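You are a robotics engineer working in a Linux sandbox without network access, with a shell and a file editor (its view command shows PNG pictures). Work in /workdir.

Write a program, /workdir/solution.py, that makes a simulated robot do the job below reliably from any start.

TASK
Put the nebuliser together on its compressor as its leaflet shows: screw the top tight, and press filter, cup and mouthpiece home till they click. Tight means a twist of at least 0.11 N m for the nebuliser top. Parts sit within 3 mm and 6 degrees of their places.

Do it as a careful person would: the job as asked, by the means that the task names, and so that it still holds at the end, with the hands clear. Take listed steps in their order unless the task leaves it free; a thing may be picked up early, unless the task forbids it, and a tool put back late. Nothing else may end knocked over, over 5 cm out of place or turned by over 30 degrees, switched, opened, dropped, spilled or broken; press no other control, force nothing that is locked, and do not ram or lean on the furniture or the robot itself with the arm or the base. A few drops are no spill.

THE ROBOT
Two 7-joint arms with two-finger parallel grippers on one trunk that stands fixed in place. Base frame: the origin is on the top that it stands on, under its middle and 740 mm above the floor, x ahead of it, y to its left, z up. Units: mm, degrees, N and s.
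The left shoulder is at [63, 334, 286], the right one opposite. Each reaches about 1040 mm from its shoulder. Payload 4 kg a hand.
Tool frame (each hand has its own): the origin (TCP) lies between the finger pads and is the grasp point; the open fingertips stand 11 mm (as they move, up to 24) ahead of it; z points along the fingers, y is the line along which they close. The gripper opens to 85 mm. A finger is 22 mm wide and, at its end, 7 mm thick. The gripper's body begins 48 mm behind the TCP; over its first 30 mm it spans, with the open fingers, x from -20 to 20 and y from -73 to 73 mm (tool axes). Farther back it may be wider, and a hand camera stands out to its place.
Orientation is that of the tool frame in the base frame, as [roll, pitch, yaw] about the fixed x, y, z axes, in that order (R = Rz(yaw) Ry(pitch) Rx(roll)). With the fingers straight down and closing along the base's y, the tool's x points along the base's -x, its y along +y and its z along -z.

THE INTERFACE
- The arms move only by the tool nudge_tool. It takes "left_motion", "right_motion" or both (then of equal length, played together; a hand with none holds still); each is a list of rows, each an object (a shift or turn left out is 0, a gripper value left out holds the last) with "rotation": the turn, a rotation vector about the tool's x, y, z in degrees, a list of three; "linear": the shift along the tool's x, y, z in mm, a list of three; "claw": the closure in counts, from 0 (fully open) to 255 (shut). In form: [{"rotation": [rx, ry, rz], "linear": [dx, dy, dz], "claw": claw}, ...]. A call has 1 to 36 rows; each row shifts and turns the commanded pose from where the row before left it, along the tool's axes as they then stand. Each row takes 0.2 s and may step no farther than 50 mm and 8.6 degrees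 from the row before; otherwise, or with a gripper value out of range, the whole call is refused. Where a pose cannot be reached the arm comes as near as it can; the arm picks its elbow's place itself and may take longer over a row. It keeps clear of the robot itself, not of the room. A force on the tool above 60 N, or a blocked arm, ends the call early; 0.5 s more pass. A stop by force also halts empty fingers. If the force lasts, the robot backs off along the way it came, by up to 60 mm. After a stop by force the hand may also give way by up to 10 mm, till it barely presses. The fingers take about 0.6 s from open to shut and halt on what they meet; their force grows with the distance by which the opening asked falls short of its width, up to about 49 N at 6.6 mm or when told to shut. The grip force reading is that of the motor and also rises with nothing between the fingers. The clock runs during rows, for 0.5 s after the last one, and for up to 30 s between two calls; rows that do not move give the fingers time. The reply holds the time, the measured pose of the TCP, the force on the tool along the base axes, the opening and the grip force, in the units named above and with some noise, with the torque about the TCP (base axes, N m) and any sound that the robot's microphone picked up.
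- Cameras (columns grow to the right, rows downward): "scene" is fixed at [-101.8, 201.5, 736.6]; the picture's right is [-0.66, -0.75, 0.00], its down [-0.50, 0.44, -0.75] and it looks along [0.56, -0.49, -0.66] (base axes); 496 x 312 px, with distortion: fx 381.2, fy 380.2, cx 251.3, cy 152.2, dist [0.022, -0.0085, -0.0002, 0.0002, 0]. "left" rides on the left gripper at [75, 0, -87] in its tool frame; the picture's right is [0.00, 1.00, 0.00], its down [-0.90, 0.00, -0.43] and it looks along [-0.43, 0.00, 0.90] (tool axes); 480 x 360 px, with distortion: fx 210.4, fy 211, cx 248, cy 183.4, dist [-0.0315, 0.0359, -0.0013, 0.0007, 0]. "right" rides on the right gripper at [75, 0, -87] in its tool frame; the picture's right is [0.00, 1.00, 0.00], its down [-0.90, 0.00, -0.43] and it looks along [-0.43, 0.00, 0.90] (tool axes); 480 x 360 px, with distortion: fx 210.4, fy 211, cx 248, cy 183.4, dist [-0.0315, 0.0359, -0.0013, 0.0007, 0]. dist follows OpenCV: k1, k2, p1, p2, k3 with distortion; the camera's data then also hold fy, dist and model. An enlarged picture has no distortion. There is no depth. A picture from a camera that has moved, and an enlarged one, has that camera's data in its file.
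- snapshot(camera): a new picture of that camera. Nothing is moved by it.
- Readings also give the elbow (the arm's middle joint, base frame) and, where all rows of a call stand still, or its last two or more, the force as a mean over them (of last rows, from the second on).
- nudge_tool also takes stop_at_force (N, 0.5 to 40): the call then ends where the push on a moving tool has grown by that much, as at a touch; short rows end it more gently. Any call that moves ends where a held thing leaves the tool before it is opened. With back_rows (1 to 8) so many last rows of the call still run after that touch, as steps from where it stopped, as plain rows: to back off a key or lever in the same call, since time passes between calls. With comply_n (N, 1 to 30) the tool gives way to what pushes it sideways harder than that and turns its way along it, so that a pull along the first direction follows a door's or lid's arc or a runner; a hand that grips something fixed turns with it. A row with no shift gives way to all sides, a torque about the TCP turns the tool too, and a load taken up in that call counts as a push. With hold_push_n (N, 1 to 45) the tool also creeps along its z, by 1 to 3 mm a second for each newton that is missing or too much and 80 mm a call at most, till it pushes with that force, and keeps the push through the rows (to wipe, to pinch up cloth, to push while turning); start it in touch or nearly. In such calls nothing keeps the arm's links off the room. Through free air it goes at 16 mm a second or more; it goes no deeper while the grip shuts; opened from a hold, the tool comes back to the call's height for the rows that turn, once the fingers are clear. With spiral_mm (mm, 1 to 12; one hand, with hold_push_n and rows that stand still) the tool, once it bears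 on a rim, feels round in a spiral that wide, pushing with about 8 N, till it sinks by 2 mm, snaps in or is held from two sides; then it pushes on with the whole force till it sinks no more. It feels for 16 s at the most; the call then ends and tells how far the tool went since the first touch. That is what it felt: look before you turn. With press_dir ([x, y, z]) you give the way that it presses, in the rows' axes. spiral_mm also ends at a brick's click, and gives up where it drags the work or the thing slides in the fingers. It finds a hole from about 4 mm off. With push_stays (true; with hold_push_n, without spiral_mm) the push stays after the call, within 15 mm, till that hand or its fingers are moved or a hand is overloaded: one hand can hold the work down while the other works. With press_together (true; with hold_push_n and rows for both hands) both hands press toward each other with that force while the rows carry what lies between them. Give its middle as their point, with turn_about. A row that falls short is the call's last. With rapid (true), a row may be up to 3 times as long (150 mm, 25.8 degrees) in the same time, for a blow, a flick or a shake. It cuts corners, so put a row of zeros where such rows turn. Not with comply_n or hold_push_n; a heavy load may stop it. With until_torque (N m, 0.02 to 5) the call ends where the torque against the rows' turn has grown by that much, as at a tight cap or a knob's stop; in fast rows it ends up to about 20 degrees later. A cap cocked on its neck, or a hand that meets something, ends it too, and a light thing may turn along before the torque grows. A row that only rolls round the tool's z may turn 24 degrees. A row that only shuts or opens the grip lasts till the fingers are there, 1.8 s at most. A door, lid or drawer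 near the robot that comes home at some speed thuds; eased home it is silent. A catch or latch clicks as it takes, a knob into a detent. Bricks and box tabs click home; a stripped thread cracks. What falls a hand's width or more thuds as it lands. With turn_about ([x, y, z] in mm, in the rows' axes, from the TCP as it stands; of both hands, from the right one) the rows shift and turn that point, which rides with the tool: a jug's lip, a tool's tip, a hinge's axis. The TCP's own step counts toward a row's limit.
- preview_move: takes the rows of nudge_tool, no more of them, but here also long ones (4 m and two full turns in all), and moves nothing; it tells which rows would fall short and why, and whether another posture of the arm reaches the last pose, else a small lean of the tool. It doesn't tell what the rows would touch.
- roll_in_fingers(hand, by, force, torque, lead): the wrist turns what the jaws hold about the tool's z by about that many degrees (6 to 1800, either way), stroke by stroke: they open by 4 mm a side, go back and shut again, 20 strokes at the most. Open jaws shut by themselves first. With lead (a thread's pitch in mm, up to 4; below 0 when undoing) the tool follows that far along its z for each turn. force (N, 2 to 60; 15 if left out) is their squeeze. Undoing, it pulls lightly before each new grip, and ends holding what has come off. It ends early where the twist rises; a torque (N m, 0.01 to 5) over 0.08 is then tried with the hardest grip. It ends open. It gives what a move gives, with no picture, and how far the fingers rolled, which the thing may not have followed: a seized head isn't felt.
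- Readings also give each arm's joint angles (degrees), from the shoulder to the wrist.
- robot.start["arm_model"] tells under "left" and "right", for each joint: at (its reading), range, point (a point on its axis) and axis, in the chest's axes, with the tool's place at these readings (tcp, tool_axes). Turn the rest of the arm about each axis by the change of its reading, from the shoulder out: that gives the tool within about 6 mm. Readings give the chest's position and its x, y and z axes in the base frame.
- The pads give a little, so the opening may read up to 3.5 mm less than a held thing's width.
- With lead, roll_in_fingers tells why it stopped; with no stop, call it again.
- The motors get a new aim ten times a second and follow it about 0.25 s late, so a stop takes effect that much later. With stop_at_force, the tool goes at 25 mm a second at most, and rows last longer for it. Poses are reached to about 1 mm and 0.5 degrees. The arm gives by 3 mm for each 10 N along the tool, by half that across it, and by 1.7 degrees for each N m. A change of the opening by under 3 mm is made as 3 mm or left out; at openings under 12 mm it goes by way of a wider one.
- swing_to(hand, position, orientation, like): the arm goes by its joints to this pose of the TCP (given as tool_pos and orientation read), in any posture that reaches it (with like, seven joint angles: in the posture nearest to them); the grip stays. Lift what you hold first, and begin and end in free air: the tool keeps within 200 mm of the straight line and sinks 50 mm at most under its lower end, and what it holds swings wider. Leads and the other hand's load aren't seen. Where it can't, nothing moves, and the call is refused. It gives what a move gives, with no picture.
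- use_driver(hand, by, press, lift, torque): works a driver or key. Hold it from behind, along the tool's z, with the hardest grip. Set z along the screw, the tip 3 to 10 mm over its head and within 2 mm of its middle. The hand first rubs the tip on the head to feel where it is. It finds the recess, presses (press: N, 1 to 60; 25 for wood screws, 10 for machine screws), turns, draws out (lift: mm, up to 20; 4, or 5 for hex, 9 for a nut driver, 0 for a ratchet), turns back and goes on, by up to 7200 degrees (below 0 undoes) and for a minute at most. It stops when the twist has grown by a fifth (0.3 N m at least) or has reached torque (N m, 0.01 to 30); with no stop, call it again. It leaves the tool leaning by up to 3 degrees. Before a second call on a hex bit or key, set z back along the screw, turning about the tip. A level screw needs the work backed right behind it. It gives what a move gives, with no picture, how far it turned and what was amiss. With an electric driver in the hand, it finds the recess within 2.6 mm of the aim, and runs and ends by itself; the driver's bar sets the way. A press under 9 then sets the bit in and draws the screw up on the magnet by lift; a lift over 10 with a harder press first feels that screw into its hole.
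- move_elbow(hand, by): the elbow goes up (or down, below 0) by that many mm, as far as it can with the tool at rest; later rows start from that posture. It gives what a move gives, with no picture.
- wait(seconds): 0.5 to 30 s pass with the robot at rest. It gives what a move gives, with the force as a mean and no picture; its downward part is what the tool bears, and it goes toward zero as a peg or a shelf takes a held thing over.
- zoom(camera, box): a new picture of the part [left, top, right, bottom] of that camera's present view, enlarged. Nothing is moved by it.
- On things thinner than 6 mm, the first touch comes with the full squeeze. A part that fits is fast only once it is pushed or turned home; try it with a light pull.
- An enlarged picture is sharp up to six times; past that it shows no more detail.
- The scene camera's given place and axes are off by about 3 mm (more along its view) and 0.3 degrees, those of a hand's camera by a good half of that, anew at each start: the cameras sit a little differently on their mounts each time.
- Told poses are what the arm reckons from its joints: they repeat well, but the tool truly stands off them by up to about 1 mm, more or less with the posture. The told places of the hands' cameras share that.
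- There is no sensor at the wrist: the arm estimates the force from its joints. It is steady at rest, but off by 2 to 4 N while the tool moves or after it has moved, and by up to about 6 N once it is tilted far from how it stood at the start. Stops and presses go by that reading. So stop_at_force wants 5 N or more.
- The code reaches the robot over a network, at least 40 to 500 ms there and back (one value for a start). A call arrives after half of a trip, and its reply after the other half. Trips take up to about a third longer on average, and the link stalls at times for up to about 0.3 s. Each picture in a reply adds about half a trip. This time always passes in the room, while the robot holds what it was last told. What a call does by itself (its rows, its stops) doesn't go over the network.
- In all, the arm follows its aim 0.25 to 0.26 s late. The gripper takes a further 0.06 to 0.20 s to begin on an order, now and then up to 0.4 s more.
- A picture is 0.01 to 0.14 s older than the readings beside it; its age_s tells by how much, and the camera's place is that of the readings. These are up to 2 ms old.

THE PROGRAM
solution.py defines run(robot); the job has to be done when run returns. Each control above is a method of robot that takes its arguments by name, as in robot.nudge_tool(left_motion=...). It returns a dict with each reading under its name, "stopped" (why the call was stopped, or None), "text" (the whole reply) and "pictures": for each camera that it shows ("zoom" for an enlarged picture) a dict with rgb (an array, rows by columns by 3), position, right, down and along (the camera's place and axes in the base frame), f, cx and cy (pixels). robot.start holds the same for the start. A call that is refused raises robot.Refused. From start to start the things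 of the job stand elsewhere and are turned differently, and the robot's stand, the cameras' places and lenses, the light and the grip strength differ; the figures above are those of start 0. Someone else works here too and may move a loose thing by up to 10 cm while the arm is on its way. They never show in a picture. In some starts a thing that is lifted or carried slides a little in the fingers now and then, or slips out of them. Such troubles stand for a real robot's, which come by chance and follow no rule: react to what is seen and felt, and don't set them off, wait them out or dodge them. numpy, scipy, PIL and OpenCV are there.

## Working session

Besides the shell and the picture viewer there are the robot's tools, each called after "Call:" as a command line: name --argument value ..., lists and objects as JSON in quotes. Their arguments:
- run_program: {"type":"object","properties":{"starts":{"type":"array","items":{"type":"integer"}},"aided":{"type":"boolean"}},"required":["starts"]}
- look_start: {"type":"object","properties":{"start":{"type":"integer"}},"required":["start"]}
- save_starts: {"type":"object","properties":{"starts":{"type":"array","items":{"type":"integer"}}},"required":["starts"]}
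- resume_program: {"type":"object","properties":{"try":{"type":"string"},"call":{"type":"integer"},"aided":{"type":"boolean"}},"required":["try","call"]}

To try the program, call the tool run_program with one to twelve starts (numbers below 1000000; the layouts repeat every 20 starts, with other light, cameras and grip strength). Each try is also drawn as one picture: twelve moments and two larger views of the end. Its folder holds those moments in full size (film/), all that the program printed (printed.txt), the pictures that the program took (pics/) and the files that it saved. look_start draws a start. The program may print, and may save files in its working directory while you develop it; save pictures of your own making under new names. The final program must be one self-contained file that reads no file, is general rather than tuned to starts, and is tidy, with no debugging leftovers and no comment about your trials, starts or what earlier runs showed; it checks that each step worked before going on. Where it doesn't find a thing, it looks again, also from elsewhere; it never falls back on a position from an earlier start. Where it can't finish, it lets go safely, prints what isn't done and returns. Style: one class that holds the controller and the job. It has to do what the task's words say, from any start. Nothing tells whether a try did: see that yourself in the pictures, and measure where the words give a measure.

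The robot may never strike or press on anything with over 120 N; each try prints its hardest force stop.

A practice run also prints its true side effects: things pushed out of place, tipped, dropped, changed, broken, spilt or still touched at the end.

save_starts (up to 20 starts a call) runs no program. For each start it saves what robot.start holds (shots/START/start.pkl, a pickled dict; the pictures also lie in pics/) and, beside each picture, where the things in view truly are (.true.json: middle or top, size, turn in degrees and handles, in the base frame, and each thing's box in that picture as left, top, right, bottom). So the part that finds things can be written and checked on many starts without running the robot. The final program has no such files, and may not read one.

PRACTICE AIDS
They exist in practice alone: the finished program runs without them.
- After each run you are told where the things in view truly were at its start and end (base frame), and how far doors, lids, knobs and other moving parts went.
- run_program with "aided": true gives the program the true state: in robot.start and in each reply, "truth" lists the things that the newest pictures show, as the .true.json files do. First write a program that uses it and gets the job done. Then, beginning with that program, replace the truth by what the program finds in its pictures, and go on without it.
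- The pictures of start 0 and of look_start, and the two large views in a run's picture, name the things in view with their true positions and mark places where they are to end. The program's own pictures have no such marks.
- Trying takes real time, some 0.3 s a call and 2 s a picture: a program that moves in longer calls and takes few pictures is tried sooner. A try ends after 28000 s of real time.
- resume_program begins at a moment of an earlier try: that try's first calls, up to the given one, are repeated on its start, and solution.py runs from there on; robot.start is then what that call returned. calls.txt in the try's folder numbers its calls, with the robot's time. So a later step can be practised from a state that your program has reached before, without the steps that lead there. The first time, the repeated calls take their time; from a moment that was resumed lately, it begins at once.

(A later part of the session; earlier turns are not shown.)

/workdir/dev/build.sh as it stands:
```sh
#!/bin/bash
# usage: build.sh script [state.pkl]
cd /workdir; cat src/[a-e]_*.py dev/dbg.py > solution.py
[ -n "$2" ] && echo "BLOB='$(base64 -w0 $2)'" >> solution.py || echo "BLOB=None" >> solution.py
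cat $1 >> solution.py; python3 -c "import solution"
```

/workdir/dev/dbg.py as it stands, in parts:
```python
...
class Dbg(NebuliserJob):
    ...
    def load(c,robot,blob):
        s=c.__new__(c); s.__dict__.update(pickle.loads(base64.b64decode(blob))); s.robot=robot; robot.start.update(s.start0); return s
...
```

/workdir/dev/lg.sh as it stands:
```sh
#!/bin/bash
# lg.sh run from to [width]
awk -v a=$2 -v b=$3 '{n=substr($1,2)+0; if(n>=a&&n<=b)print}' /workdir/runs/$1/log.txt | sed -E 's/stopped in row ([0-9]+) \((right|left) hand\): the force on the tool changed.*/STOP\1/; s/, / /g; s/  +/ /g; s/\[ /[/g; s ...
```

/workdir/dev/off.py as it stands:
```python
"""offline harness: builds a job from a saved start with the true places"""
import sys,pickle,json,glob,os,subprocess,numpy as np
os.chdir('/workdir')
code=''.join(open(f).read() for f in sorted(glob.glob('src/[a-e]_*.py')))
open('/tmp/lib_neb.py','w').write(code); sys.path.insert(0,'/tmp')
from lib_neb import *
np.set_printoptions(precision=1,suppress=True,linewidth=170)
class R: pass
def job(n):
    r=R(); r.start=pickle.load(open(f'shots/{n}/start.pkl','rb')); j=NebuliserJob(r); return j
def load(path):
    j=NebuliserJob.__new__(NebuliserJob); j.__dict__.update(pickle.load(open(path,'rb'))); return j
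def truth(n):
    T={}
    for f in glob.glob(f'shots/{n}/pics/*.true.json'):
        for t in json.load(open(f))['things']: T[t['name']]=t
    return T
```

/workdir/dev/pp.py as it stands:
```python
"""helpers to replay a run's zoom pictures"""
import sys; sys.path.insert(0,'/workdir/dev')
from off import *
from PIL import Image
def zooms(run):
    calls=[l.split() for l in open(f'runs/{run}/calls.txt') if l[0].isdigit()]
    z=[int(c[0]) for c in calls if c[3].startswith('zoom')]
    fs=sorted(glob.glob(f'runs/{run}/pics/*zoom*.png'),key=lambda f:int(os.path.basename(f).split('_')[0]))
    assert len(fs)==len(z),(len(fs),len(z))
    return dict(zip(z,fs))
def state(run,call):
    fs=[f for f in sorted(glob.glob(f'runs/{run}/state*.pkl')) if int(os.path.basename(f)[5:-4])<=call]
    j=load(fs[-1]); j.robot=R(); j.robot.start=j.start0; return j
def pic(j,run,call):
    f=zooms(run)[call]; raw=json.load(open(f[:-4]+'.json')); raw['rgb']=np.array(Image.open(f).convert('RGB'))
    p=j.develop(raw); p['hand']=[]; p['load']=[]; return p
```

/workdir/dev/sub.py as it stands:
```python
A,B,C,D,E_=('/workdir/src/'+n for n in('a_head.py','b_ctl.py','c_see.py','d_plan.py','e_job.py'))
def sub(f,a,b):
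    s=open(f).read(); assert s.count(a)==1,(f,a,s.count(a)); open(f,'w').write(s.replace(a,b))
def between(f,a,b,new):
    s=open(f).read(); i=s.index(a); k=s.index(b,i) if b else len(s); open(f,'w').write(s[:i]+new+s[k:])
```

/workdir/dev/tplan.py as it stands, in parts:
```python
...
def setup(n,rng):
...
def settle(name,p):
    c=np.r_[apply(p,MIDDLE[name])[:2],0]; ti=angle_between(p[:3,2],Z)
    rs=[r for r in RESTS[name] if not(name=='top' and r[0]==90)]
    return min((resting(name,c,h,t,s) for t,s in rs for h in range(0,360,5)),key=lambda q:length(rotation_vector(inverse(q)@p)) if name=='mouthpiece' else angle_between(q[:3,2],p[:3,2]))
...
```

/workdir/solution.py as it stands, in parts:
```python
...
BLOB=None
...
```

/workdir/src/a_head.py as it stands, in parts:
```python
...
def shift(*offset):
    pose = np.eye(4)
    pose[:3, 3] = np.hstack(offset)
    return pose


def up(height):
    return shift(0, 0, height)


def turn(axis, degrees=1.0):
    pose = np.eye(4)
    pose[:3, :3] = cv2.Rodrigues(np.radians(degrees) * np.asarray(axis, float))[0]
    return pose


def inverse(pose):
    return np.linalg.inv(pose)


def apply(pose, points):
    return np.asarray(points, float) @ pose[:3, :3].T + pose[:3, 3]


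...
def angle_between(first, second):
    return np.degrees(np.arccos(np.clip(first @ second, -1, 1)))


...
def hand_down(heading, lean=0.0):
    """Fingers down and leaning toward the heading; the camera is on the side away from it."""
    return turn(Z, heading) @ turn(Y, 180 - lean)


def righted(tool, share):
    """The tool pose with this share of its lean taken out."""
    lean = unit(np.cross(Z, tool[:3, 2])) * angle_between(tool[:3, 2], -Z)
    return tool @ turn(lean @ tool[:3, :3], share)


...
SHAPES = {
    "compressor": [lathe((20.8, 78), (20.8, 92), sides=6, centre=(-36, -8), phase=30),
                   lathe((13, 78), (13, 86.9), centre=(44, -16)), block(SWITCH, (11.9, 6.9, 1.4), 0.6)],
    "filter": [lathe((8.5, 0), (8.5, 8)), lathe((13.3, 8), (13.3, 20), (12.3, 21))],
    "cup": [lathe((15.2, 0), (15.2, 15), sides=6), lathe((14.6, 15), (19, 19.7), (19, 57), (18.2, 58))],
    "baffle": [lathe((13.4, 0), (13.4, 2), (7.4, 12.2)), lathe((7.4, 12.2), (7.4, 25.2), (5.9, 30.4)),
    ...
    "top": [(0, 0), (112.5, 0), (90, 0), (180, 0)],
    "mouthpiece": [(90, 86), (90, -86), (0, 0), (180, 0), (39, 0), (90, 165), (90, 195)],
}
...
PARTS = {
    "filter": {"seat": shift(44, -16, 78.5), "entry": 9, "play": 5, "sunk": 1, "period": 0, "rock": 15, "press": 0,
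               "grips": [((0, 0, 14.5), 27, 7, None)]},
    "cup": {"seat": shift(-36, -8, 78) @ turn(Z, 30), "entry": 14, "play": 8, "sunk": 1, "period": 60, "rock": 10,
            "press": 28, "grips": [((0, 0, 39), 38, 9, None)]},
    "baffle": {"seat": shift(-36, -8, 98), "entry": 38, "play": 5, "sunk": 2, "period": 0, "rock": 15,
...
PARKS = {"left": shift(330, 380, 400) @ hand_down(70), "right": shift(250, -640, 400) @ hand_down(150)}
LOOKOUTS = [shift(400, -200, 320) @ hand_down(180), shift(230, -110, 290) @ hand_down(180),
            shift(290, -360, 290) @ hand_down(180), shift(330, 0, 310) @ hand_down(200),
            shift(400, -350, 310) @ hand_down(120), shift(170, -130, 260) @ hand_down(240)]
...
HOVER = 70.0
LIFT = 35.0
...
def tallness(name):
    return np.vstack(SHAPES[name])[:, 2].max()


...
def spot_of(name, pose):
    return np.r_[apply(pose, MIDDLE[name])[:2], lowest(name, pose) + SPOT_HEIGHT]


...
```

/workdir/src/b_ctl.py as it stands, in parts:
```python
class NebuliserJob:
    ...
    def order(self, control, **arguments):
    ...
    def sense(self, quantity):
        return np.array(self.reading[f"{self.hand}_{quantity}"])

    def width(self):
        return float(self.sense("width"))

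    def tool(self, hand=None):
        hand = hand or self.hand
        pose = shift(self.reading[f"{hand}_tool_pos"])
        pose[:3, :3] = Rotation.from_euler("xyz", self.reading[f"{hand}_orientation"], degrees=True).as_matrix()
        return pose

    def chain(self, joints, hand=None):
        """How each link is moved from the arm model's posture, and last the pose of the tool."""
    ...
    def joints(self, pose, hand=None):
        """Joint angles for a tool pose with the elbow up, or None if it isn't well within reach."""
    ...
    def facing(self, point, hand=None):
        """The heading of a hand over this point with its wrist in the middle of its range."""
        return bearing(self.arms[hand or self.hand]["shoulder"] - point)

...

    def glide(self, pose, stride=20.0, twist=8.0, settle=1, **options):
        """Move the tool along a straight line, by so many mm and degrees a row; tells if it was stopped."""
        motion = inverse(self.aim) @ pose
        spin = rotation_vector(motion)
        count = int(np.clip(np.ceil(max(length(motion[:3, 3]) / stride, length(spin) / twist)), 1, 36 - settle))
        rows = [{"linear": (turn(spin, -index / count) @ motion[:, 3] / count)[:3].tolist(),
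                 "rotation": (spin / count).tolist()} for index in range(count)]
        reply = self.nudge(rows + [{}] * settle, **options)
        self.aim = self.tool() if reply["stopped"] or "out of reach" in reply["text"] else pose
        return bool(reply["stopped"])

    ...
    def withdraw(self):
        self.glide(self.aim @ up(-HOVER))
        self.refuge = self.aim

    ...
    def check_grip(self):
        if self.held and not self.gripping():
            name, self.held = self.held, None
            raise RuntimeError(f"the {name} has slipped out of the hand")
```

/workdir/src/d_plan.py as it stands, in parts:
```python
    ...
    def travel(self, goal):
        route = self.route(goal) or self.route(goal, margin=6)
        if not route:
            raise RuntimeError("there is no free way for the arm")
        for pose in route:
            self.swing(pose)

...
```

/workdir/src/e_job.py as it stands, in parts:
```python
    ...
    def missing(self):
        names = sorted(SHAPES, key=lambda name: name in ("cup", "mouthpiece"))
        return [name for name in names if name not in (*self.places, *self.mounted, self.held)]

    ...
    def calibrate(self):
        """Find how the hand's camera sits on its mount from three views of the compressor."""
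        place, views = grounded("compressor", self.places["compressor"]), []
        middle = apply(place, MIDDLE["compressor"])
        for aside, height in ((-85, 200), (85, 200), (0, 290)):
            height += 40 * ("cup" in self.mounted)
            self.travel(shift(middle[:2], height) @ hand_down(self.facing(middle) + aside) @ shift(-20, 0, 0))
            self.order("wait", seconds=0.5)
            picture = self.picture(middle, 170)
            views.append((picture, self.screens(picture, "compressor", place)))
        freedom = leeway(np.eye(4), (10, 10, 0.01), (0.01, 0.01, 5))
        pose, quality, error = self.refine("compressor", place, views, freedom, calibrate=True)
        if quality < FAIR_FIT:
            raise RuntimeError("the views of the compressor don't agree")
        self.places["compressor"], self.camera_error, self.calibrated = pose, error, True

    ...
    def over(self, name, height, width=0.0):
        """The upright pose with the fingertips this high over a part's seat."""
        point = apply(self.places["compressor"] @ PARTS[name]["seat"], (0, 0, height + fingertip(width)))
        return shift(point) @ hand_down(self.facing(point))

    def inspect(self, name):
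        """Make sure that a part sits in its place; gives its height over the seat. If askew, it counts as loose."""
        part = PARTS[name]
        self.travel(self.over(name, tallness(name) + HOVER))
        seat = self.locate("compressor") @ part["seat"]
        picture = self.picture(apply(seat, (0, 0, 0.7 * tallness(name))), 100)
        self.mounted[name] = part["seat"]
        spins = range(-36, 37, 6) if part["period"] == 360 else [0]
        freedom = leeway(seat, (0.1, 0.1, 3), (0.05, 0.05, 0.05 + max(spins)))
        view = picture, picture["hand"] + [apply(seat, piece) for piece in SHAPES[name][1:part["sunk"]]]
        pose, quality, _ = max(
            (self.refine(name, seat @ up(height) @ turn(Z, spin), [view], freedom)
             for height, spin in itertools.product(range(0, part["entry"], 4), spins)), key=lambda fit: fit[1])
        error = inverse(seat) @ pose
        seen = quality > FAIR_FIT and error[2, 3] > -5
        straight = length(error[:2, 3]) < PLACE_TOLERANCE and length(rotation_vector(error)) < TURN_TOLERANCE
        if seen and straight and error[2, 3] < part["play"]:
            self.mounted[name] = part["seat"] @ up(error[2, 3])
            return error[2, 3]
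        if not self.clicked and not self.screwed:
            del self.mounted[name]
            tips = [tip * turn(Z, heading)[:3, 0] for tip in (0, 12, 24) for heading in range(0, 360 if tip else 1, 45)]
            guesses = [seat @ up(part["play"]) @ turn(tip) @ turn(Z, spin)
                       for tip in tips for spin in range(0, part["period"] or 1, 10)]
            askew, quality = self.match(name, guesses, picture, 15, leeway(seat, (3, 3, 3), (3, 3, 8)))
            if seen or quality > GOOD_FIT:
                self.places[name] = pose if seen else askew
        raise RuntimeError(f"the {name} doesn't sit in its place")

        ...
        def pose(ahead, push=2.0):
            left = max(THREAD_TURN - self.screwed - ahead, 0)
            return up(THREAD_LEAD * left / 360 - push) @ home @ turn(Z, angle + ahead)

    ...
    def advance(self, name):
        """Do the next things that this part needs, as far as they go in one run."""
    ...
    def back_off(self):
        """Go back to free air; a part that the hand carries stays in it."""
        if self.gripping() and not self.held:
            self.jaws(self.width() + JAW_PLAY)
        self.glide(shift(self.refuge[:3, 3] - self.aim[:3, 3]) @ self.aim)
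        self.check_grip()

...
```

```bash
cd /workdir && dev/lg.sh 037_start76 335 445 150 | grep -v "FIT conf\|>> survey\|>> back\|stopover"; cd dev; cat > x15.py <<'EOF'
from pp import *
j=state('037_start73',395); print(j.sense('joint angles'), j.joints(j.tool()), j.arms['right']['range'].T)
j=state('037_start73',396); print(j.sense('joint angles'), j.joints(j.tool()), j.joints(LOOKOUTS[0]))
c=np.vstack(SHAPES['mouthpiece']); mid=(c.max(0)+c.min(0))/2
from scipy.ndimage import minimum_filter
for com in ((0,-8,20),(0,-6,22),(0,-10,24),(0,-4,20),(0,-8,25)):
    T,S=np.arange(0,181,1),np.arange(-180,180,2)
    H=np.array([[ -(apply(turn(X,t)@turn(Z,s),c-com)[:,2].min()) for s in S] for t in T])
    m=np.argwhere(H==minimum_filter(H,size=(7,9),mode=('nearest','wrap')))
    print(com,[(T[a],S[b],round(-(apply(turn(X,T[a])@turn(Z,S[b]),c-mid)[:,2].min()))) for a,b in m if 0<T[a]<180])
EOF
python3 x15.py
```

```text
[335] nudge [347.3 -323.0 27.0] [-176.2 8.9 92.5] F [-0.4 -0.1 -1.2] Tz 0.3 w 70.5 0.0 
[336] nudge [351.8 -311.8 96.1] [-176.3 8.9 92.5] F [-0.1 0.5 -2.3] Tz -0.04 w 70.5 0.0 
[337] ID mouthpiece q0.91 [341.2 -319.5 13.9] tilt 90
[337] >> advance mouthpiece
[338] swing [401.4 -262.6 195.6] [176.2 5.3 44.0] F [-1.5 -0.5 -0.3] Tz -0.05 w 70.5 0.1 
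[339] swing [399.7 -199.9 320.1] [179.8 -0.1 0.0] F [0.4 -1.7 -1.8] Tz -0.07 w 70.5 0.0 
[342] >> best_grasp mouthpiece
[342] -> lean 20 w 56 cpu 0.1 [-19. 37. -0. 129. -37. 30. -36.]
[342] >> pick mouthpiece
[343] nudge [399.9 -200.2 319.9] [179.8 -0.1 0.0] F [0.4 -1.3 -1.4] Tz -0.07 w 70.5 0.1 
[344] swing [353.0 -352.8 92.8] [175.7 19.9 -90.1] F [-0.5 1.3 -1.7] Tz 0.36 w 70.5 0.1 
[346] nudge stop [349.4 -340.9 60.3] [175.7 19.9 -90.5] F [0.2 -0.6 -0.6] Tz 0.03 w 70.5 0.1 
[348] nudge stop [348.4 -329.4 27.6] [175.7 19.9 -90.5] F [-0.4 0.0 -1.8] Tz 0.04 w 70.5 0.1 
[350] nudge [348.2 -329.4 27.6] [175.7 19.9 -90.5] F [-0.5 -0.1 -1.6] Tz 0.04 w 56.4 40.1 
[352] nudge stop [347.8 -329.4 62.5] [175.7 19.9 -90.4] F [0.8 -1.2 0.2] Tz 0.03 w 56.4 40.3 
[353] FIT hold mout q0.96 [0.1 0.7 -0.3] [0.1 -0.8 0.1] err [0.2 0.2 0.2] tilt 91/90
[353] >> lay_down
[353] -> [347. -316. 2.] tilt 0 cpu 0.5
[354] swing [348.5 -316.9 54.8] [-152.3 24.8 -13.7] F [-0.1 -0.7 -1.5] Tz 0.13 w 54.0 2.3 
[355] swing [348.5 -316.9 54.9] [-152.4 24.8 -13.7] F [-0.2 -0.7 -1.4] Tz 0.13 w 46.5 0.0 ['stopped (right hand): the held thing left the tool; the co
[355] !! the mouthpiece has slipped out of the hand
[356] nudge [348.5 -316.9 54.9] [-152.4 24.8 -13.7] F [-0.2 -0.7 -1.4] Tz 0.13 w 46.5 0.0 
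[356] >> advance mouthpiece
[357] swing [399.8 -199.9 320.0] [179.9 0.1 0.0] F [0.7 -0.1 -0.7] Tz -0.15 w 46.5 0.0 
[360] ID mouthpiece q0.78 [397.8 -314.2 16. ] tilt 180
[360] >> best_grasp mouthpiece
[360] -> lean 20 w 28 cpu 0.2 [12. 41. -0. 112. 17. 44. 22.]
[360] >> pick mouthpiece
[361] nudge [399.9 -200.0 319.8] [179.9 0.2 0.0] F [0.6 -0.1 -0.7] Tz -0.15 w 40.5 0.1 
[362] swing [413.5 -301.1 95.7] [-179.8 20.1 48.0] F [-0.6 -0.5 0.2] Tz 0.26 w 40.5 0.0 
[364] nudge stop [404.8 -309.7 62.4] [-179.8 20.0 48.0] F [-0.6 1.5 1.0] Tz 0.21 w 40.5 0.1 
[366] nudge stop [396.4 -318.6 29.6] [-179.9 20.0 48.0] F [0.2 0.8 -0.5] Tz 0.13 w 40.5 0.0 
[368] nudge [396.5 -318.6 29.6] [-179.9 20.0 48.0] F [0.2 0.8 -0.4] Tz 0.12 w 28.8 35.9 
[370] nudge stop [396.6 -318.9 64.9] [-179.9 20.0 48.0] F [-0.3 0.9 -1.8] Tz 0.03 w 28.8 35.7 
[371] FIT hold mout q0.83 [-0.1 0.8 0.4] [0.9 0.2 0.7] err [0.2 -0.3 0.8] tilt 179/180
[371] >> lay_down
[371] -> [352. -337. 18.] tilt 97 cpu 0.4
[372] swing [369.6 -319.8 55.2] [-172.3 5.9 84.8] F [-0.6 -0.4 0.3] Tz 0.01 w 28.5 35.6 
[373] swing [348.8 -330.9 56.3] [-180.0 0.0 120.0] F [-2.5 0.6 1.1] Tz 0.14 w 28.5 35.2 
[374] swing [348.8 -331.1 56.2] [-179.9 -30.7 119.7] F [-0.9 -1.2 0.4] Tz -0.12 w 28.5 35.0 
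[375] swing [348.9 -331.2 56.1] [-179.9 -61.7 119.8] F [0.1 -0.7 -1.8] Tz -0.07 w 28.5 35.7 
[376] FIT hold mout q0.78 [-0.6 1.7 -1.9] [-1. -0.3 0.9] err [-0.1 0.5 -2.9] tilt 98/99
[377] nudge stop [349.5 -332.5 30.9] [178.8 -62.5 121.3] F [-0.4 -1.0 -1.2] Tz 0.09 w 28.5 35.4 
[378] nudge stop [350.1 -332.1 20.7] [178.8 -62.6 121.2] F [-0.2 -0.3 1.0] Tz 0.2 w 28.5 35.4 ['STOP9
[379] nudge [350.1 -332.1 20.6] [178.8 -62.5 121.2] F [-0.2 -0.4 0.3] Tz 0.19 w 41.1 0.0 
[380] nudge [380.8 -386.1 53.2] [178.8 -62.5 121.3] F [-0.6 1.0 0.6] Tz 0.01 w 41.1 0.0 
[381] ID mouthpiece q0.89 [327.5 -349.5 13.9] tilt 90
[381] >> advance mouthpiece
[382] swing [412.1 -340.1 124.0] [-142.7 -18.9 75.4] F [-0.7 0.9 -0.5] Tz 0.09 w 41.1 0.0 
[383] swing [424.7 -270.9 217.5] [-162.9 11.0 43.4] F [0.3 0.7 -0.8] Tz 0.04 w 41.1 0.1 
[384] swing [400.3 -200.4 319.8] [-180.0 0.3 0.1] F [0.7 0.7 -0.8] Tz -0.02 w 41.1 0.0 
[387] >> best_grasp mouthpiece
[387] -> lean 11 w 56 cpu 0.1 [-12. 34. -0. 132. -14. 24. 3.]
[387] >> pick mouthpiece
[388] nudge [399.8 -200.2 319.9] [179.9 0.0 0.1] F [0.1 1.0 -1.4] Tz 0.13 w 69.3 0.1 
[389] swing [331.4 -363.8 95.0] [-176.0 10.1 -22.1] F [-0.2 1.7 0.2] Tz 0.15 w 69.3 0.0 
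[391] nudge stop [326.2 -359.1 60.9] [-176.0 10.0 -22.0] F [-1.2 0.1 -1.1] Tz 0.13 w 69.3 0.0 
[393] nudge stop [321.6 -354.0 26.1] [-176.0 10.1 -21.6] F [-0.4 1.6 -1.9] Tz 0.29 w 69.3 0.0 
[395] nudge [321.8 -354.0 26.4] [-176.0 10.0 -21.5] F [-0.3 1.7 -1.5] Tz 0.29 w 56.4 38.7 
[397] nudge stop [321.9 -354.1 61.7] [-176.0 10.0 -21.5] F [1.1 0.7 -0.9] Tz -0.2 w 56.4 38.2 
[398] FIT hold mout q0.91 [0.1 0.4 -0.4] [-0.2 1.8 -0.6] err [-0.4 0.1 0.3] tilt 88/90
[398] >> lay_down
[398] -> [323. -307. 14.] tilt 90 cpu 0.6
[399] swing [326.9 -345.6 58.7] [-177.4 6.1 49.2] F [-0.3 2.0 -0.2] Tz 0.15 w 56.4 38.2 
[400] swing [347.5 -319.0 61.7] [-176.8 8.1 120.9] F [-1.8 0.1 0.7] Tz 0.1 w 56.4 38.4 
[401] FIT hold mout q0.88 [-0. 0. 0.] [0. 0. -0.5] err [0.1 -0. -0.6] tilt 90/92
[402] nudge stop [347.0 -319.4 34.9] [-177.1 8.4 120.8] F [-0.8 1.0 0.4] Tz 0.29 w 56.4 38.8 
[403] nudge stop [347.4 -319.2 27.1] [-177.1 8.4 120.8] F [1.8 1.3 -0.7] Tz 0.24 w 56.4 38.7 ['STOP9
[404] nudge [347.4 -319.3 27.0] [-177.1 8.4 120.8] F [1.8 0.8 -1.4] Tz 0.24 w 69.9 0.1 
[405] nudge [344.8 -308.7 95.9] [-177.1 8.4 120.8] F [-0.4 -1.2 -1.1] Tz -0.11 w 69.9 0.1 
[406] ID mouthpiece q0.91 [340. -318.9 13.9] tilt 90
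[406] >> advance mouthpiece
[407] swing [330.3 -203.3 187.4] [172.7 3.7 57.8] F [-1.0 -0.4 -1.9] Tz -0.04 w 69.9 0.0 
[408] swing [229.8 -110.3 289.9] [180.0 -0.1 0.2] F [-1.8 -1.4 -2.7] Tz -0.03 w 69.9 0.0 
[410] ID mouthpiece q0.84 [340.5 -318.6 13.9] tilt 90
[410] >> best_grasp mouthpiece
[410] -> lean 20 w 56 cpu 0.1 [-12. 39. -0. 122. -20. 38. -31.]
[410] >> pick mouthpiece
[411] nudge [229.9 -110.4 289.8] [180.0 0.0 0.2] F [-1.8 -1.3 -2.9] Tz -0.02 w 69.9 0.1 
[412] swing [366.7 -342.6 92.5] [175.8 20.2 -61.5] F [-0.5 -1.2 -0.8] Tz 0.12 w 69.9 0.0 
[414] nudge stop [357.3 -333.1 60.3] [175.8 20.1 -61.9] F [0.2 -1.9 -1.4] Tz 0.27 w 69.9 0.1 
[416] nudge stop [350.0 -323.7 27.4] [175.8 20.1 -61.9] F [-0.3 1.0 -2.4] Tz 0.14 w 69.9 0.0 
[418] nudge [350.1 -323.8 27.6] [175.9 20.1 -61.9] F [-0.4 0.8 -2.0] Tz 0.14 w 56.4 40.0 
[420] nudge stop [350.7 -324.2 62.1] [175.9 20.1 -61.8] F [-0.2 -0.3 -1.7] Tz -0.1 w 56.4 40.4 
[421] FIT hold mout q0.94 [-0.4 0.9 -0.3] [0. -0.6 0.2] err [-0.4 0.8 -0.2] tilt 91/90
[421] >> lay_down
[421] -> [347. -316. 2.] tilt 0 cpu 0.6
[422] swing [344.8 -330.2 60.4] [-173.9 14.6 -20.8] F [-1.9 -1.8 -0.7] Tz -0.03 w 45.9 0.1 ['stopped (right hand): the held thing left the tool; the c
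[422] !! the mouthpiece has slipped out of the hand
[423] nudge [345.0 -330.2 60.6] [-173.8 14.6 -20.8] F [-0.7 -0.8 -1.0] Tz 0.08 w 45.9 0.1 
[423] >> advance mouthpiece
[424] swing [290.0 -359.8 290.1] [180.0 0.1 0.0] F [0.3 -0.8 -1.1] Tz 0.01 w 45.9 0.1 
[426] ID mouthpiece q0.53 [381.2 -362.6 13.9] tilt 90
[427] ID mouthpiece q0.50 [379.6 -360.1 13.9] tilt 90
[428] ID mouthpiece q0.39 [-30.1 99.5 20. ] tilt 0
[429] ID mouthpiece q0.34 [425.9 -216.3 22.2] tilt 90
[430] ID mouthpiece q0.33 [384.4 -171.2 13.9] tilt 90
[431] ID mouthpiece q0.41 [443.4 -198. 97.6] tilt 39
[432] swing [329.5 0.4 309.8] [179.7 0.0 19.8] F [0.4 -0.6 -1.1] Tz 0.15 w 45.9 0.1 
[435] ID mouthpiece q0.43 [382.5 -364.6 13.9] tilt 90
[436] ID mouthpiece q0.35 [405. 79. 13.9] tilt 90
[437] ID mouthpiece q0.38 [326.8 78.2 13.9] tilt 90
[438] ID mouthpiece q0.43 [345. -531.8 13.9] tilt 90
[439] ID mouthpiece q0.57 [289.8 -531.9 13.9] tilt 90
[440] ID mouthpiece q0.55 [226.4 -532. 13.9] tilt 90
[441] swing [400.1 -350.4 309.8] [180.0 0.3 -60.0] F [0.8 -1.1 -0.6] Tz 0.02 w 45.9 0.0 
[443] ID mouthpiece q0.55 [379.6 -361.5 13.9] tilt 90
[444] ID mouthpiece q0.00 [426.8 -196.6 13.9] tilt 90
[445] ID mouthpiece q0.00 [449.7 -178.1 13.9] tilt 90
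[   8.7   38.7  -45.5  132.7 -106.8  -11.9  -34.5] [ 41.7  29.3  -0.  133.7 -76.9  16.1 -66.4] [[-175. -126. -175.    2. -175. -117. -175.]
 [ 175.  126.  175.  145.  175.  117.  175.]]
[  -5.2   38.3  -60.4  133.5 -118.   -20.2  -22. ] [ 37.8  22.8  -0.  134.8 -59.1  19.4 -81.2] [ 20.9   7.9  -0.   95.5   0.   76.6 -20.9]
(0, -8, 20) [(np.int64(40), np.int64(-4), 14), (np.int64(40), np.int64(4), 14), (np.int64(90), np.int64(-84), 13), (np.int64(90), np.int64(84), 13), (np.int64(141), np.int64(-80), 19), (np.int64(141), np.int64(80), 19), (np.int64(146), np.int64(-78), 19), (np.int64(146), np.int64(78), 19)]
(0, -6, 22) [(np.int64(40), np.int64(-4), 14), (np.int64(90), np.int64(-86), 14), (np.int64(90), np.int64(86), 14), (np.int64(128), np.int64(-84), 18), (np.int64(128), np.int64(84), 18), (np.int64(141), np.int64(-80), 19), (np.int64(141), np.int64(80), 19)]
(0, -10, 24) [(np.int64(41), np.int64(0), 14), (np.int64(90), np.int64(-84), 13), (np.int64(90), np.int64(84), 13), (np.int64(129), np.int64(-84), 18), (np.int64(129), np.int64(84), 18), (np.int64(134), np.int64(-82), 19), (np.int64(134), np.int64(82), 19), (np.int64(141), np.int64(-80), 19), (np.int64(141), np.int64(80), 19), (np.int64(172), np.int64(0), 17)]
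(0, -4, 20) [(np.int64(40), np.int64(-4), 14), (np.int64(40), np.int64(4), 14), (np.int64(90), np.int64(-86), 14), (np.int64(90), np.int64(86), 14), (np.int64(146), np.int64(-78), 19), (np.int64(146), np.int64(78), 19)]
(0, -8, 25) [(np.int64(40), np.int64(-4), 14), (np.int64(40), np.int64(4), 14), (np.int64(90), np.int64(-84), 13), (np.int64(90), np.int64(84), 13), (np.int64(129), np.int64(-84), 18), (np.int64(129), np.int64(84), 18), (np.int64(134), np.int64(-82), 19), (np.int64(134), np.int64(82), 19)]
```

```bash
cd /workdir && cat dev/tplan.py; cat > dev/r_sw.py <<'EOF'
def run(robot):
    s=Dbg.load(robot,BLOB)
    def J(): return s.sense('joint angles'), s.sense('elbow'), s.sense('tool_pos')
    print(J())
    def sw(pose,like=None):
        a=Rotation.from_matrix(pose[:3,:3]).as_euler('xyz',degrees=True).tolist()
        try:
            r=s.order('swing_to',hand='right',position=pose[:3,3].tolist(),orientation=a,**({} if like is None else {'like':list(map(float,like))})); s.aim=pose; print('ok',J()); return True
        except RuntimeError as e: print(e)
    print(robot.preview_move(right_motion=[{'linear':[0,0,-40]}])['text'][:600])
    q=s.sense('joint angles'); e=s.joints(LOOKOUTS[0])
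    for sh in (1,0.5,0.25,0.1):
        p=q+(e-q)*sh; print('share',sh,s.chain(p)[-1][:3,3])
        if sw(s.chain(p)[-1],p): return
    r=s.order('move_elbow',hand='right',by=60); print(r['text'][-300:],J())
    if sw(LOOKOUTS[0],e): return
    s.aim=s.tool(); s.glide(up(60)@righted(s.aim,0.5)); print(J())
    sw(LOOKOUTS[0],e)
EOF
dev/build.sh dev/r_sw.py runs/037_start73/state396.pkl
```

```text
import sys; sys.path.insert(0,'/workdir/dev')
from off import *
import time
K={'compressor':'nebuliser compressor','filter':'yellow air filter','cup':'medicine cup','baffle':'green baffle','top':'nebuliser top','mouthpiece':'white mouthpiece'}
def setup(n,rng):
    j=job(n); T=truth(n)
    for k,v in K.items():
        if v not in T: print('not in view',k); continue
        t=T[v]; c=np.r_[t['centre'][:2],0]
        if k=='compressor': j.places[k]=shift(c)@turn(Z,t['yaw'])
        else: j.places[k]=resting(k,c,rng.uniform(0,360),*RESTS[k][rng.integers(len(RESTS[k])) if int(sys.argv[1])>=1000 else rng.integers(2) if k in('cup','mouthpiece') else 0])
    l=T['nebuliser leaflet']['centre']; j.fixtures.append(solid(shift(l[0]-96,l[1],0)@turn(Y,28)@shift(97,0,100),100,235,205)); j.fixtures.append(solid(shift(l[0]-96+245,-770,360),100,400,70))
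    j.clutter=[solid(shift(t['centre'][:2],0),26,13) for k,t in T.items() if 'lid' in k]
    if os.environ.get('MOVE'):
        for k in list(j.places):
            for _ in range(50):
                a=rng.uniform(0,7); p=shift(rng.uniform(40,100)*np.array([np.cos(a),np.sin(a),0]))@j.places[k]
                pts=np.vstack(j.pieces(k,p)); ylid=T['yellow pot lid']['centre'][1]
                if clearance(np.c_[pts,np.zeros(len(pts))],j.obstacles(k))>25 and pts[:,1].min()>ylid-500 and pts[:,0].min()>60 and all(clearance(np.c_[q,np.zeros(len(q))],[bounding_solid(p,HOUSING)])>25 for o in j.places if k=='compressor' and o!=k for q in j.pieces(o,j.places[o])): j.places[k]=p; break
    def swing(goal,hand=None):
        h=hand or j.hand; j.reading[h+'_joint angles']=j.joints(goal,h); j.reading[h+'_tool_pos']=goal[:3,3]; j.reading[h+'_orientation']=Rotation.from_matrix(goal[:3,:3]).as_euler('xyz',degrees=True)
    j.swing=swing; swing(LOOKOUTS[0]); return j
def settle(name,p):
    c=np.r_[apply(p,MIDDLE[name])[:2],0]; ti=angle_between(p[:3,2],Z)
    rs=[r for r in RESTS[name] if not(name=='top' and r[0]==90)]
    return min((resting(name,c,h,t,s) for t,s in rs for h in range(0,360,5)),key=lambda q:length(rotation_vector(inverse(q)@p)) if name=='mouthpiece' else angle_between(q[:3,2],p[:3,2]))
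def play(j,name):
    out=[f'({angle_between(j.places[name][:3,2],Z):.0f})']
    for k in range(7):
        j.tries=k
        j.travel(LOOKOUTS[0]); g=j.best_grasp(name)
        if not g: out.append('H'); j.change_hands(); continue
        t,w=g; j.reading[j.hand+'_width']=w+13; j.travel(t@up(-HOVER)); j.reading[j.hand+'_width']=w; j.swing(t@up(-35)); j.held=name; j.hold=inverse(t)@j.places.pop(name)
        out.append(f'l{angle_between(t[:3,2],-Z):.0f}w{w:.0f}'+('u' if t[2,0]<-.2 and name in('cup','mouthpiece') else ''))
        e,seat=j.best_seat(name,j.hold,w)
        if np.isfinite(e):
            t=j.places['compressor']@seat@inverse(j.hold); j.travel(up(PARTS[name]['entry']+35)@t); j.held=None; j.mounted[name]=seat
            assert j.joints(t@up(-HOVER)) is not None,'retreat'
            j.swing(t@up(-HOVER)); return out+[f'e{e:.0f}']
        p=j.stopover(); t=p@inverse(j.hold); r=j.route(up(35)@t); out.append(f'^{max(q[2,3] for q in r):.0f}'); j.travel(up(35)@t); j.held=None; j.reading[j.hand+'_width']=w+13; j.places[name]=settle(name,p); j.swing(t@up(-HOVER)); out.append(f'>{angle_between(p[:3,2],Z):.0f},')
    return out+['FAIL']
if __name__=='__main__':
  for n in map(int,sys.argv[2:]):
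    j=setup(n,np.random.default_rng(int(sys.argv[1])+n)); t0=time.time(); s=[]
    for name in PARTS:
        if name not in j.places: continue
        try: s.append(name[0]+':'+''.join(play(j,name)))
        except Exception as e: s.append(f'{name} ERR {e!r}'); break
    print(n,' '.join(s),f'{time.time()-t0:.0f}s',flush=True)
```

Call:
resume_program --try "037_start73" --call 396 --aided true

```text
start 73: the program ran to its end; ended at 528 s after 5 calls; force stops 0; side effects: neb mouth is still touched; picture: runs/038_start73/film.png
truly, at the start (base frame, mm): nebuliser compressor middle [408.0, -230.0, 46.0], turned 98.0 degrees; green baffle middle [296.0, -199.0, 28.0], turned -32.0 degrees; yellow air filter middle [441.0, -19.0, 11.0], turned -70.0 degrees; medicine cup middle [198.0, -339.0, 19.0], turned 163.0 degrees; nebuliser top middle [189.0, -118.0, 23.0], turned -91.0 degrees; white mouthpiece middle [278.0, -13.0, 13.0], turned -8.0 degrees; nebuliser leaflet middle [616.0, -133.0, 133.0], turned -91.0 degrees; yellow pot lid middle [400.0, 107.0, 6.0], turned -65.0 degrees; teal pot lid middle [469.0, 183.0, 6.0], turned -54.0 degrees; red pot lid middle [398.0, 182.0, 6.0], turned -76.0 degrees; blue pot lid middle [323.0, 108.0, 6.0], turned -87.0 degrees; purple pot lid middle [322.0, 181.0, 6.0], turned -98.0 degrees; orange pot lid middle [254.0, 109.0, 6.0], turned -109.0 degrees; green pot lid middle [256.0, 180.0, 6.0], turned -120.0 degrees; carousel leaflet middle [627.0, 380.0, 133.0], turned -90.0 degrees
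truly, at the end (base frame, mm): nebuliser compressor middle [409.0, -230.0, 46.0], turned 94.0 degrees; yellow air filter middle [422.0, -185.0, 89.0], turned -14.0 degrees; white mouthpiece middle [334.0, 14.0, 109.0], turned -119.0 degrees; blue pot lid middle [323.0, 108.0, 6.0], turned -87.0 degrees; yellow pot lid middle [400.0, 107.0, 6.0], turned -65.0 degrees; orange pot lid middle [254.0, 109.0, 6.0], turned -109.0 degrees; purple pot lid middle [322.0, 181.0, 6.0], turned -98.0 degrees; red pot lid middle [398.0, 182.0, 6.0], turned -76.0 degrees; green pot lid middle [256.0, 180.0, 6.0], turned -120.0 degrees; teal pot lid middle [469.0, 183.0, 6.0], turned -54.0 degrees; nebuliser leaflet middle [616.0, -133.0, 133.0], turned -91.0 degrees; carousel base middle [358.0, 340.0, 41.0], turned -90.0 degrees; carousel leaflet middle [627.0, 380.0, 133.0], turned -90.0 degrees
(array([  -5.2,   38.3,  -60.4,  133.5, -118. ,  -20.2,  -22. ]), array([ 314.9, -361.9,  619. ]), array([279. , -48.8,  93.1]))
every row is in reach
share 1 [ 399.51 -198.71  320.02]
swing_to was refused: it found no way there; nothing moved
share 0.5 [386.02  79.47 242.67]
swing_to was refused: it found no way there; nothing moved
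share 0.25 [379.46  57.22 174.79]
swing_to was refused: it found no way there; nothing moved
share 0.1 [332.7    1.07 120.65]
ok (array([  -2. ,   35. ,  -53.8,  129.7, -105.6,  -10.3,  -22.9]), array([ 297. , -346. ,  634.1]), array([332.8,   1.6, 120.7]))
```

```bash
cd /workdir/dev && cat > x16.py <<'EOF'
from pp import *
rows=[]
for f in sorted(glob.glob('runs/03[0127]_start*/state*.pkl')):
    try: j=load(f)
    except Exception as e: continue
    j.robot=R(); j.robot.start=j.start0
    q=j.sense('joint angles'); n=j.joints(j.tool())
    rows.append((abs(q[2]),f[5:],q,n))
rows.sort(key=lambda r:-r[0]); print(len(rows),np.percentile([r[0] for r in rows],[50,90,97,99]))
for r in rows[:12]: print(r[1],r[2].round(),None if r[3] is None else r[3].round())
EOF
python3 x16.py
```

```text
949 [ 1.5  7.7 16.6 60.4]
037_start73/state396.pkl [  -5.   38.  -60.  134. -118.  -20.  -22.] [ 38.  23.  -0. 135. -59.  19. -81.]
037_start73/state397.pkl [  -5.   38.  -60.  134. -118.  -20.  -22.] [ 38.  23.  -0. 135. -59.  19. -81.]
037_start73/state398.pkl [  -5.   38.  -60.  134. -118.  -20.  -22.] [ 38.  23.  -0. 135. -59.  19. -81.]
037_start73/state399.pkl [  -5.   38.  -60.  134. -118.  -20.  -22.] [ 38.  23.  -0. 135. -59.  19. -81.]
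037_start73/state400.pkl [  -5.   38.  -60.  134. -118.  -20.  -22.] [ 38.  23.  -0. 135. -59.  19. -81.]
037_start73/state401.pkl [  -5.   38.  -60.  134. -118.  -20.  -22.] [ 38.  23.  -0. 135. -59.  19. -81.]
037_start73/state402.pkl [  -5.   38.  -60.  134. -118.  -20.  -22.] [ 38.  23.  -0. 135. -59.  19. -81.]
037_start73/state403.pkl [  -5.   38.  -60.  134. -118.  -20.  -22.] [ 38.  23.  -0. 135. -59.  19. -81.]
037_start73/state404.pkl [  -5.   38.  -60.  134. -118.  -20.  -22.] [ 38.  23.  -0. 135. -59.  19. -81.]
037_start73/state405.pkl [  -5.   38.  -60.  134. -118.  -20.  -22.] [ 38.  23.  -0. 135. -59.  19. -81.]
037_start73/state406.pkl [  -5.   38.  -60.  134. -118.  -20.  -22.] [ 38.  23.  -0. 135. -59.  19. -81.]
037_start73/state407.pkl [  -5.   38.  -60.  134. -118.  -20.  -22.] [ 38.  23.  -0. 135. -59.  19. -81.]
```

```bash
cd /workdir/dev && sed -i 's/for r in rows\[:12\]/for r in [r for r in rows if "start73" not in r[1]][:12]/' x16.py && python3 x16.py
```

```text
949 [ 1.5  7.7 16.6 60.4]
032_start47/state204.pkl [ 12.  28. -45. 138.  -4.  15.  71.] [ 47.  20.  -0. 139. -54.  26. 123.]
030_start46/state355.pkl [-44.  74. -18.  76. -14.  96. 156.] [-34.  72.  -0.  77. -25. 100. 168.]
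032_start62/state331.pkl [-45.  67. -17.  82. -12.  91. 156.] [-36.  65.  -0.  82. -22.  94. 167.]
030_start42/state321.pkl [-45.  68. -17.  81. -12.  91. 156.] [-36.  66.  -0.  82. -23.  94. 168.]
037_start76/state381.pkl [-42.  67. -17.  83. -13.  87. 156.] [-33.  65.  -0.  84. -24.  91. 167.]
031_start52/state422.pkl [-43.  66. -17.  84. -14.  89. 156.] [-34.  64.  -0.  84. -24.  92. 167.]
037_start82/state378.pkl [-45.  67. -17.  81. -12.  91. 156.] [-36.  66.  -0.  82. -22.  95. 167.]
032_start64/state196.pkl [-44.  74. -16.  80. -19.  96. 156.] [-35.  72.  -0.  80. -28. 100. 167.]
032_start62/state125.pkl [ 43.  72. -16.  61. -10. 107. 156.] [ 50.  71.  -0.  62. -20. 109. 164.]
030_start50/state121.pkl [-39.  72. -16.  70. -14. 102. 155.] [-32.  71.  -0.  70. -23. 105. 165.]
031_start72/state105.pkl [-41.  72. -16.  73. -13. 100. 157.] [-33.  70.  -0.  74. -22. 103. 167.]
031_start72/state106.pkl [-41.  72. -16.  73. -13. 100. 157.] [-33.  70.  -0.  74. -22. 103. 167.]
```

```bash
cd /workdir && for a in "79 86 110" "80 72 90" "81 68 96"; do set -- $a; dev/lg.sh 037_start$1 $2 $3 150 | grep "cup"; echo; done; grep "ID cup" runs/037_start8[01]/log.txt | head
```

```text
[89] ID cup q0.78 [161.5 -62.6 29.9] tilt 0
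[89] >> advance cup
[97] >> best_grasp cup
[97] >> pick cup
[100] MOVED cup ([161.0 -63.0 29.0] 97) [130.0 -130.0 31.0] 10
[100] FIT LOST cup q0.29 [-3.3 -12.2 0.1] [-0. -0. -6.7] err [28.2 55.2 -2. ] tilt 0/10
[101] MOVED cup ([130.0 -130.0 31.0] 100) [111.0 -175.0 21.0] 76
[101] ID cup q0.19 [163.1 -102.6 18.9] tilt 90
[101] !! the cup doesn't lie as it was seen
[102] >> advance cup
[109] ID cup q0.94 [107.6 -183.3 19. ] tilt 87
[109] >> best_grasp cup
[109] >> pick cup

[74] FIT conf cup q0.90 [-1.5 1. 0.7] [-0. -0.2 -0.7] err [0.8 -0.7 0.1] tilt 90/90
[76] >> best_grasp cup
[76] >> pick cup
[80] MOVED cup ([245.0 -399.0 19.0] 76) [346.0 -370.0 19.0] 90
[80] FIT LOST cup q0.25 [-5. 3.9 0. ] [-0.2 1.2 -19.7] err [-105.2 -25.8 0.2] tilt 90/90
[81] ID cup q0.24 [252.5 -404.8 19. ] tilt 90
[81] !! the cup doesn't lie as it was seen
[82] >> advance cup
[90] ID cup q0.91 [345.3 -369.7 19. ] tilt 90
[90] >> best_grasp cup
[90] >> pick cup

[72] >> best_grasp cup
[72] >> pick cup
[75] MOVED cup ([149.0 -76.0 19.0] 72) [150.0 -131.0 19.0] 90
[75] FIT LOST cup q0.26 [-1.6 -6.3 0.5] [0.4 2.1 20. ] err [-8. 51.7 0. ] tilt 90/90
[76] ID cup q0.68 [150.4 -113.6 18.5] tilt 90
[76] !! the cup doesn't lie as it was seen
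[77] >> advance cup
[82] >> best_grasp cup
[82] >> pick cup
[85] FIT conf cup q0.66 [0. 0.6 0.5] [-0. -0. -4.4] err [0.4 19. -0. ] tilt 90/90
[86] ID cup q0.96 [149.7 -130.1 18.5] tilt 90
[86] !! the cup doesn't lie as it was seen
[87] >> advance cup
[92] FIT conf cup q0.87 [-1. 2.1 0.6] [-0.3 -1.2 12.3] err [-1.3 1.9 0. ] tilt 89/90
[92] >> best_grasp cup
[92] >> pick cup
[95] FIT conf cup q0.95 [0.7 -1.8 0.1] [0.1 1.2 -13.6] err [-0.6 0.2 0.1] tilt 89/90

runs/037_start80/log.txt:[15 12s]   ID cup q0.93 [ 246.8 -401.5   18.5] tilt 90
runs/037_start80/log.txt:[81 105s]   ID cup q0.24 [ 252.5 -404.8   19. ] tilt 90
runs/037_start80/log.txt:[90 113s]   ID cup q0.91 [ 345.3 -369.7   19. ] tilt 90
runs/037_start80/log.txt:[109 143s]   ID cup q0.96 [ 376.2 -300.2   19. ] tilt 89
runs/037_start80/log.txt:[138 184s]   ID cup q0.76 [ 399.9 -219.    29.9] tilt 0
runs/037_start81/log.txt:[14 13s]   ID cup q0.92 [143.1 -72.1  18.5] tilt 90
runs/037_start81/log.txt:[76 110s]   ID cup q0.68 [ 150.4 -113.6   18.5] tilt 90
runs/037_start81/log.txt:[86 122s]   ID cup q0.96 [ 149.7 -130.1   18.5] tilt 90
runs/037_start81/log.txt:[114 172s]   ID cup q0.76 [ 420.6 -339.5   30. ] tilt 0
```

```bash
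cd /workdir && cat > /tmp/e4.py <<'EOF'
import sys; sys.path.insert(0,'/workdir/dev')
from sub import *
sub(A,'(39, 0), (90, 165), (90, 195)],','(39, 0), (90, 165), (90, 195), (129, 84), (129, -84)],')
between(B,'    def swing(','    def glide(','''    def swing(self, goal, hand=None, leg=75.0):
        """Go through free air by the joints, in legs of so many degrees; if one is refused, in shorter ones."""
        hand = hand or self.hand
        start, end = np.array(self.reading[f"{hand}_joint angles"]), self.joints(goal, hand)
        postures = np.linspace(start, end, int(np.abs(end - start).max() / leg) + 2)[1:]
        for posture, pose in zip(postures, [self.chain(posture, hand)[-1] for posture in postures[:-1]] + [goal]):
            angles = Rotation.from_matrix(pose[:3, :3]).as_euler("xyz", degrees=True)
            try:
                stopped = self.order("swing_to", hand=hand, position=pose[:3, 3].tolist(),
                                     orientation=angles.tolist(), like=posture.tolist())["stopped"]
            except RuntimeError:
                if leg > 12:
                    return self.swing(goal, hand, leg / 2.5)
                stopped = hand != self.hand or self.glide(pose)
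            if hand == self.hand:
                self.aim = self.refuge = self.tool() if stopped else pose
            if stopped:
                self.check_grip()
                raise RuntimeError(f"the {hand} arm was stopped on its way")

''')
sub(E_,'''            self.travel(shift(middle[:2], height) @ hand_down(self.facing(middle) + aside) @ shift(-20, 0, 0))
''','''            frame = shift(middle[:2], height) @ turn(Z, self.facing(middle))
            stands = [frame @ shift(nearer, 0, 0) @ hand_down(aside) @ shift(-20, 0, 0) for nearer in range(0, 250, 25)]
            self.travel(min(stands, key=lambda stand: self.joints(stand) is None))
''')
EOF
python3 /tmp/e4.py; cat > dev/tflow.py <<'EOF'
"""offline: the real advance() with mocked seeing and touching"""
import sys; sys.path.insert(0,'/workdir/dev')
from tplan import *
import types,io
def mock(j):
    j.out=[]; W=lambda w: j.reading.__setitem__(j.hand+'_width',w)
    j.swing(PARKS['left'],'left'); j.aim=j.refuge=j.tool(); true=dict(j.places); sw=j.swing
    def swing(g,hand=None):
        sw(g,hand); j.aim=j.refuge=j.tool()
    j.swing=swing
    def glide(p,*a,**k):
        if j.joints(p) is None: j.out.append('~')
        else: sw(p)
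        j.aim=p; return False
    j.glide=glide; j.jaws=W; j.order=lambda *a,**k:None; j.picture=lambda *a:None; j.screens=lambda *a:[]
    j.refine=lambda n,p,*a,**k:(p,1,np.eye(4)); j.gripping=lambda:bool(j.held); j.check_hold=lambda:None
    j.locate=lambda n,*a:j.places[n]
    def survey():
        for i in np.roll(range(len(LOOKOUTS)),min(3-j.tries,0)):
            if j.joints(LOOKOUTS[i]) is not None: j.travel(LOOKOUTS[i]); break
        for n in j.missing():
            if n in true: j.places[n]=true[n]
    j.survey=survey
    def pick(name,t,w,play):
        W(w+play); j.travel(t@up(-HOVER)); W(w); glide(up(LIFT)@t); j.held=name; j.hold=inverse(t)@j.places.pop(name); j.out.append('p' if play>10 else 'P')
    j.pick=pick
    def let_go():
        if j.held: j.left=j.aim@j.hold
        W(j.width()+13); j.held=None; j.withdraw()
    j.let_go=let_go
    def search(name,*a): true[name]=j.places[name]=settle(name,j.left); j.out.append(f'>{angle_between(j.left[:3,2],Z):.0f}')
    j.search=search
    def insert(seat):
        n=j.held; t=j.places['compressor']@seat@inverse(j.hold); j.travel(up(PARTS[n]['entry']+LIFT)@t); glide(t); j.mounted[n]=PARTS[n]['seat']; let_go(); j.out.append('i')
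    j.insert=insert
    def inspect(n):
        j.travel(j.over(n,tallness(n)+HOVER)); p=j.aim
        if n=='top':
            for a in(-80,80): glide(j.over(n,2,45)@turn(Z,a))
        elif n!='baffle': glide(j.over(n,tallness(n)))
        glide(p)
    j.inspect=j.press=inspect; j.screw=lambda:inspect('top')
    ch=j.change_hands
    def change(): j.out.append('H'); ch()
    j.change_hands=change
for seed in map(int,sys.argv[2].split(',')):
  for n in map(int,sys.argv[3:]):
    j=setup(n,np.random.default_rng(100*seed+n)); mock(j); s=[]; t0=time.time()
    for name in PARTS:
        if name not in j.places: continue
        j.tries=0; j.out=[]; p0=spot_of(name,j.places[name])[:2].round(); ti=angle_between(j.places[name][:3,2],Z)
        while name not in j.done and j.tries<12:
            try: j.advance(name)
            except RuntimeError as e: j.out.append('['+str(e)[9:22]+']'); j.back_off()
            j.tries+=1
        o=''.join(j.out)
        if name not in j.done or j.tries>4 or '[' in o or '~' in o: s.append(f'{name[0]}{p0}({ti:.0f}):{o}'+('' if name in j.done else ' FAIL'))
        if name not in j.done: j.held=None; j.swing(LOOKOUTS[0])
    if s: print(seed,n,j.places['compressor'][:2,3].round(),' '.join(s),f'{time.time()-t0:.0f}s',flush=True)
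EOF
cd dev; (MOVE=1 timeout 560 python3 tflow.py 0 1,2 $(seq 0 19) > /tmp/f1.txt 2>&1 &  MOVE=1 timeout 560 python3 tflow.py 1000 3,4 $(seq 0 19) > /tmp/f2.txt 2>&1; wait); cat /tmp/f1.txt; echo; cat /tmp/f2.txt
```

```text
1 18 [ 296. -335.] b[236. -87.](0):HHpi[no free way f][no free way f][no free way f][no free way f]HH[no free way f][no free way f][no free way f][no free way f]HH[no free way f] FAIL 18s

3 3 [ 364. -295.] m[ 209. -275.](129):Hp>90p>0pi[no free way f]H 26s
3 9 [321. -89.] m[ 234. -215.](90):p>90p~>7pi 12s
3 16 [ 386. -184.] f[ 287. -218.](180):P~>180p>90p>62p>15pi 34s
4 0 [254. -61.] m[ 264. -319.](90):p~>8pi 12s
```

```bash
cd /workdir && cat > /tmp/e5.py <<'EOF'
import sys; sys.path.insert(0,'/workdir/dev')
from sub import *
sub(E_,'''            frame = shift(middle[:2], height) @ turn(Z, self.facing(middle))
            stands = [frame @ shift(nearer, 0, 0) @ hand_down(aside) @ shift(-20, 0, 0) for nearer in range(0, 250, 25)]
            self.travel(min(stands, key=lambda stand: self.joints(stand) is None))
''','''            stand = shift(middle[:2], height) @ hand_down(self.facing(middle) + aside) @ shift(-20, 0, 0)
            self.travel(self.within_reach(stand))
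''')
sub(E_,'self.travel(self.over(name, tallness(name) + HOVER))','self.travel(self.within_reach(self.over(name, tallness(name) + HOVER)))')
sub(B,'''    def swing(self''','''    def within_reach(self, pose):
        """The pose, moved toward the shoulder or away from it as far as it takes to reach it."""
        inward = turn(Z, self.facing(pose[:3, 3]))[:3, 0]
        poses = [shift(step * inward) @ pose for step in sorted(range(-240, 241, 20), key=abs)]
        return next((moved for moved in poses if self.joints(moved) is not None), pose)

    def swing(self''')
EOF
python3 /tmp/e5.py; cd dev; (MOVE=1 timeout 570 python3 tflow.py 0 1,5,6,7,8 $(seq 0 19) > /tmp/f1.txt 2>&1 &  MOVE=1 timeout 570 python3 tflow.py 1000 9,10,11,12 $(seq 0 19) > /tmp/f2.txt 2>&1; wait); cat /tmp/f1.txt; echo; cat /tmp/f2.txt
```

```text
1 18 [ 296. -335.] b[236. -87.](0):HHpi[no free way f][no free way f][no free way f][no free way f]HH[no free way f][no free way f][no free way f][no free way f]HH[no free way f] FAIL 17s
5 3 [ 359. -314.] c[ 380. -130.](90):p>5[no free way f][no free way f][no free way f][no free way f][no free way f][no free way f][no free way f][no free way f][no free way f][no free way f][no free way f] FAIL 48s

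9 5 [ 332. -344.] m[ 180. -327.](129):HHHHHHHHHHHHHH FAIL 23s
9 15 [ 265. -305.] f[335. -79.](90):Hp>62pi[no free way f][no free way f][no free way f]HH[no free way f][no free way f][no free way f][no free way f]HH[no free way f] FAIL 25s
```

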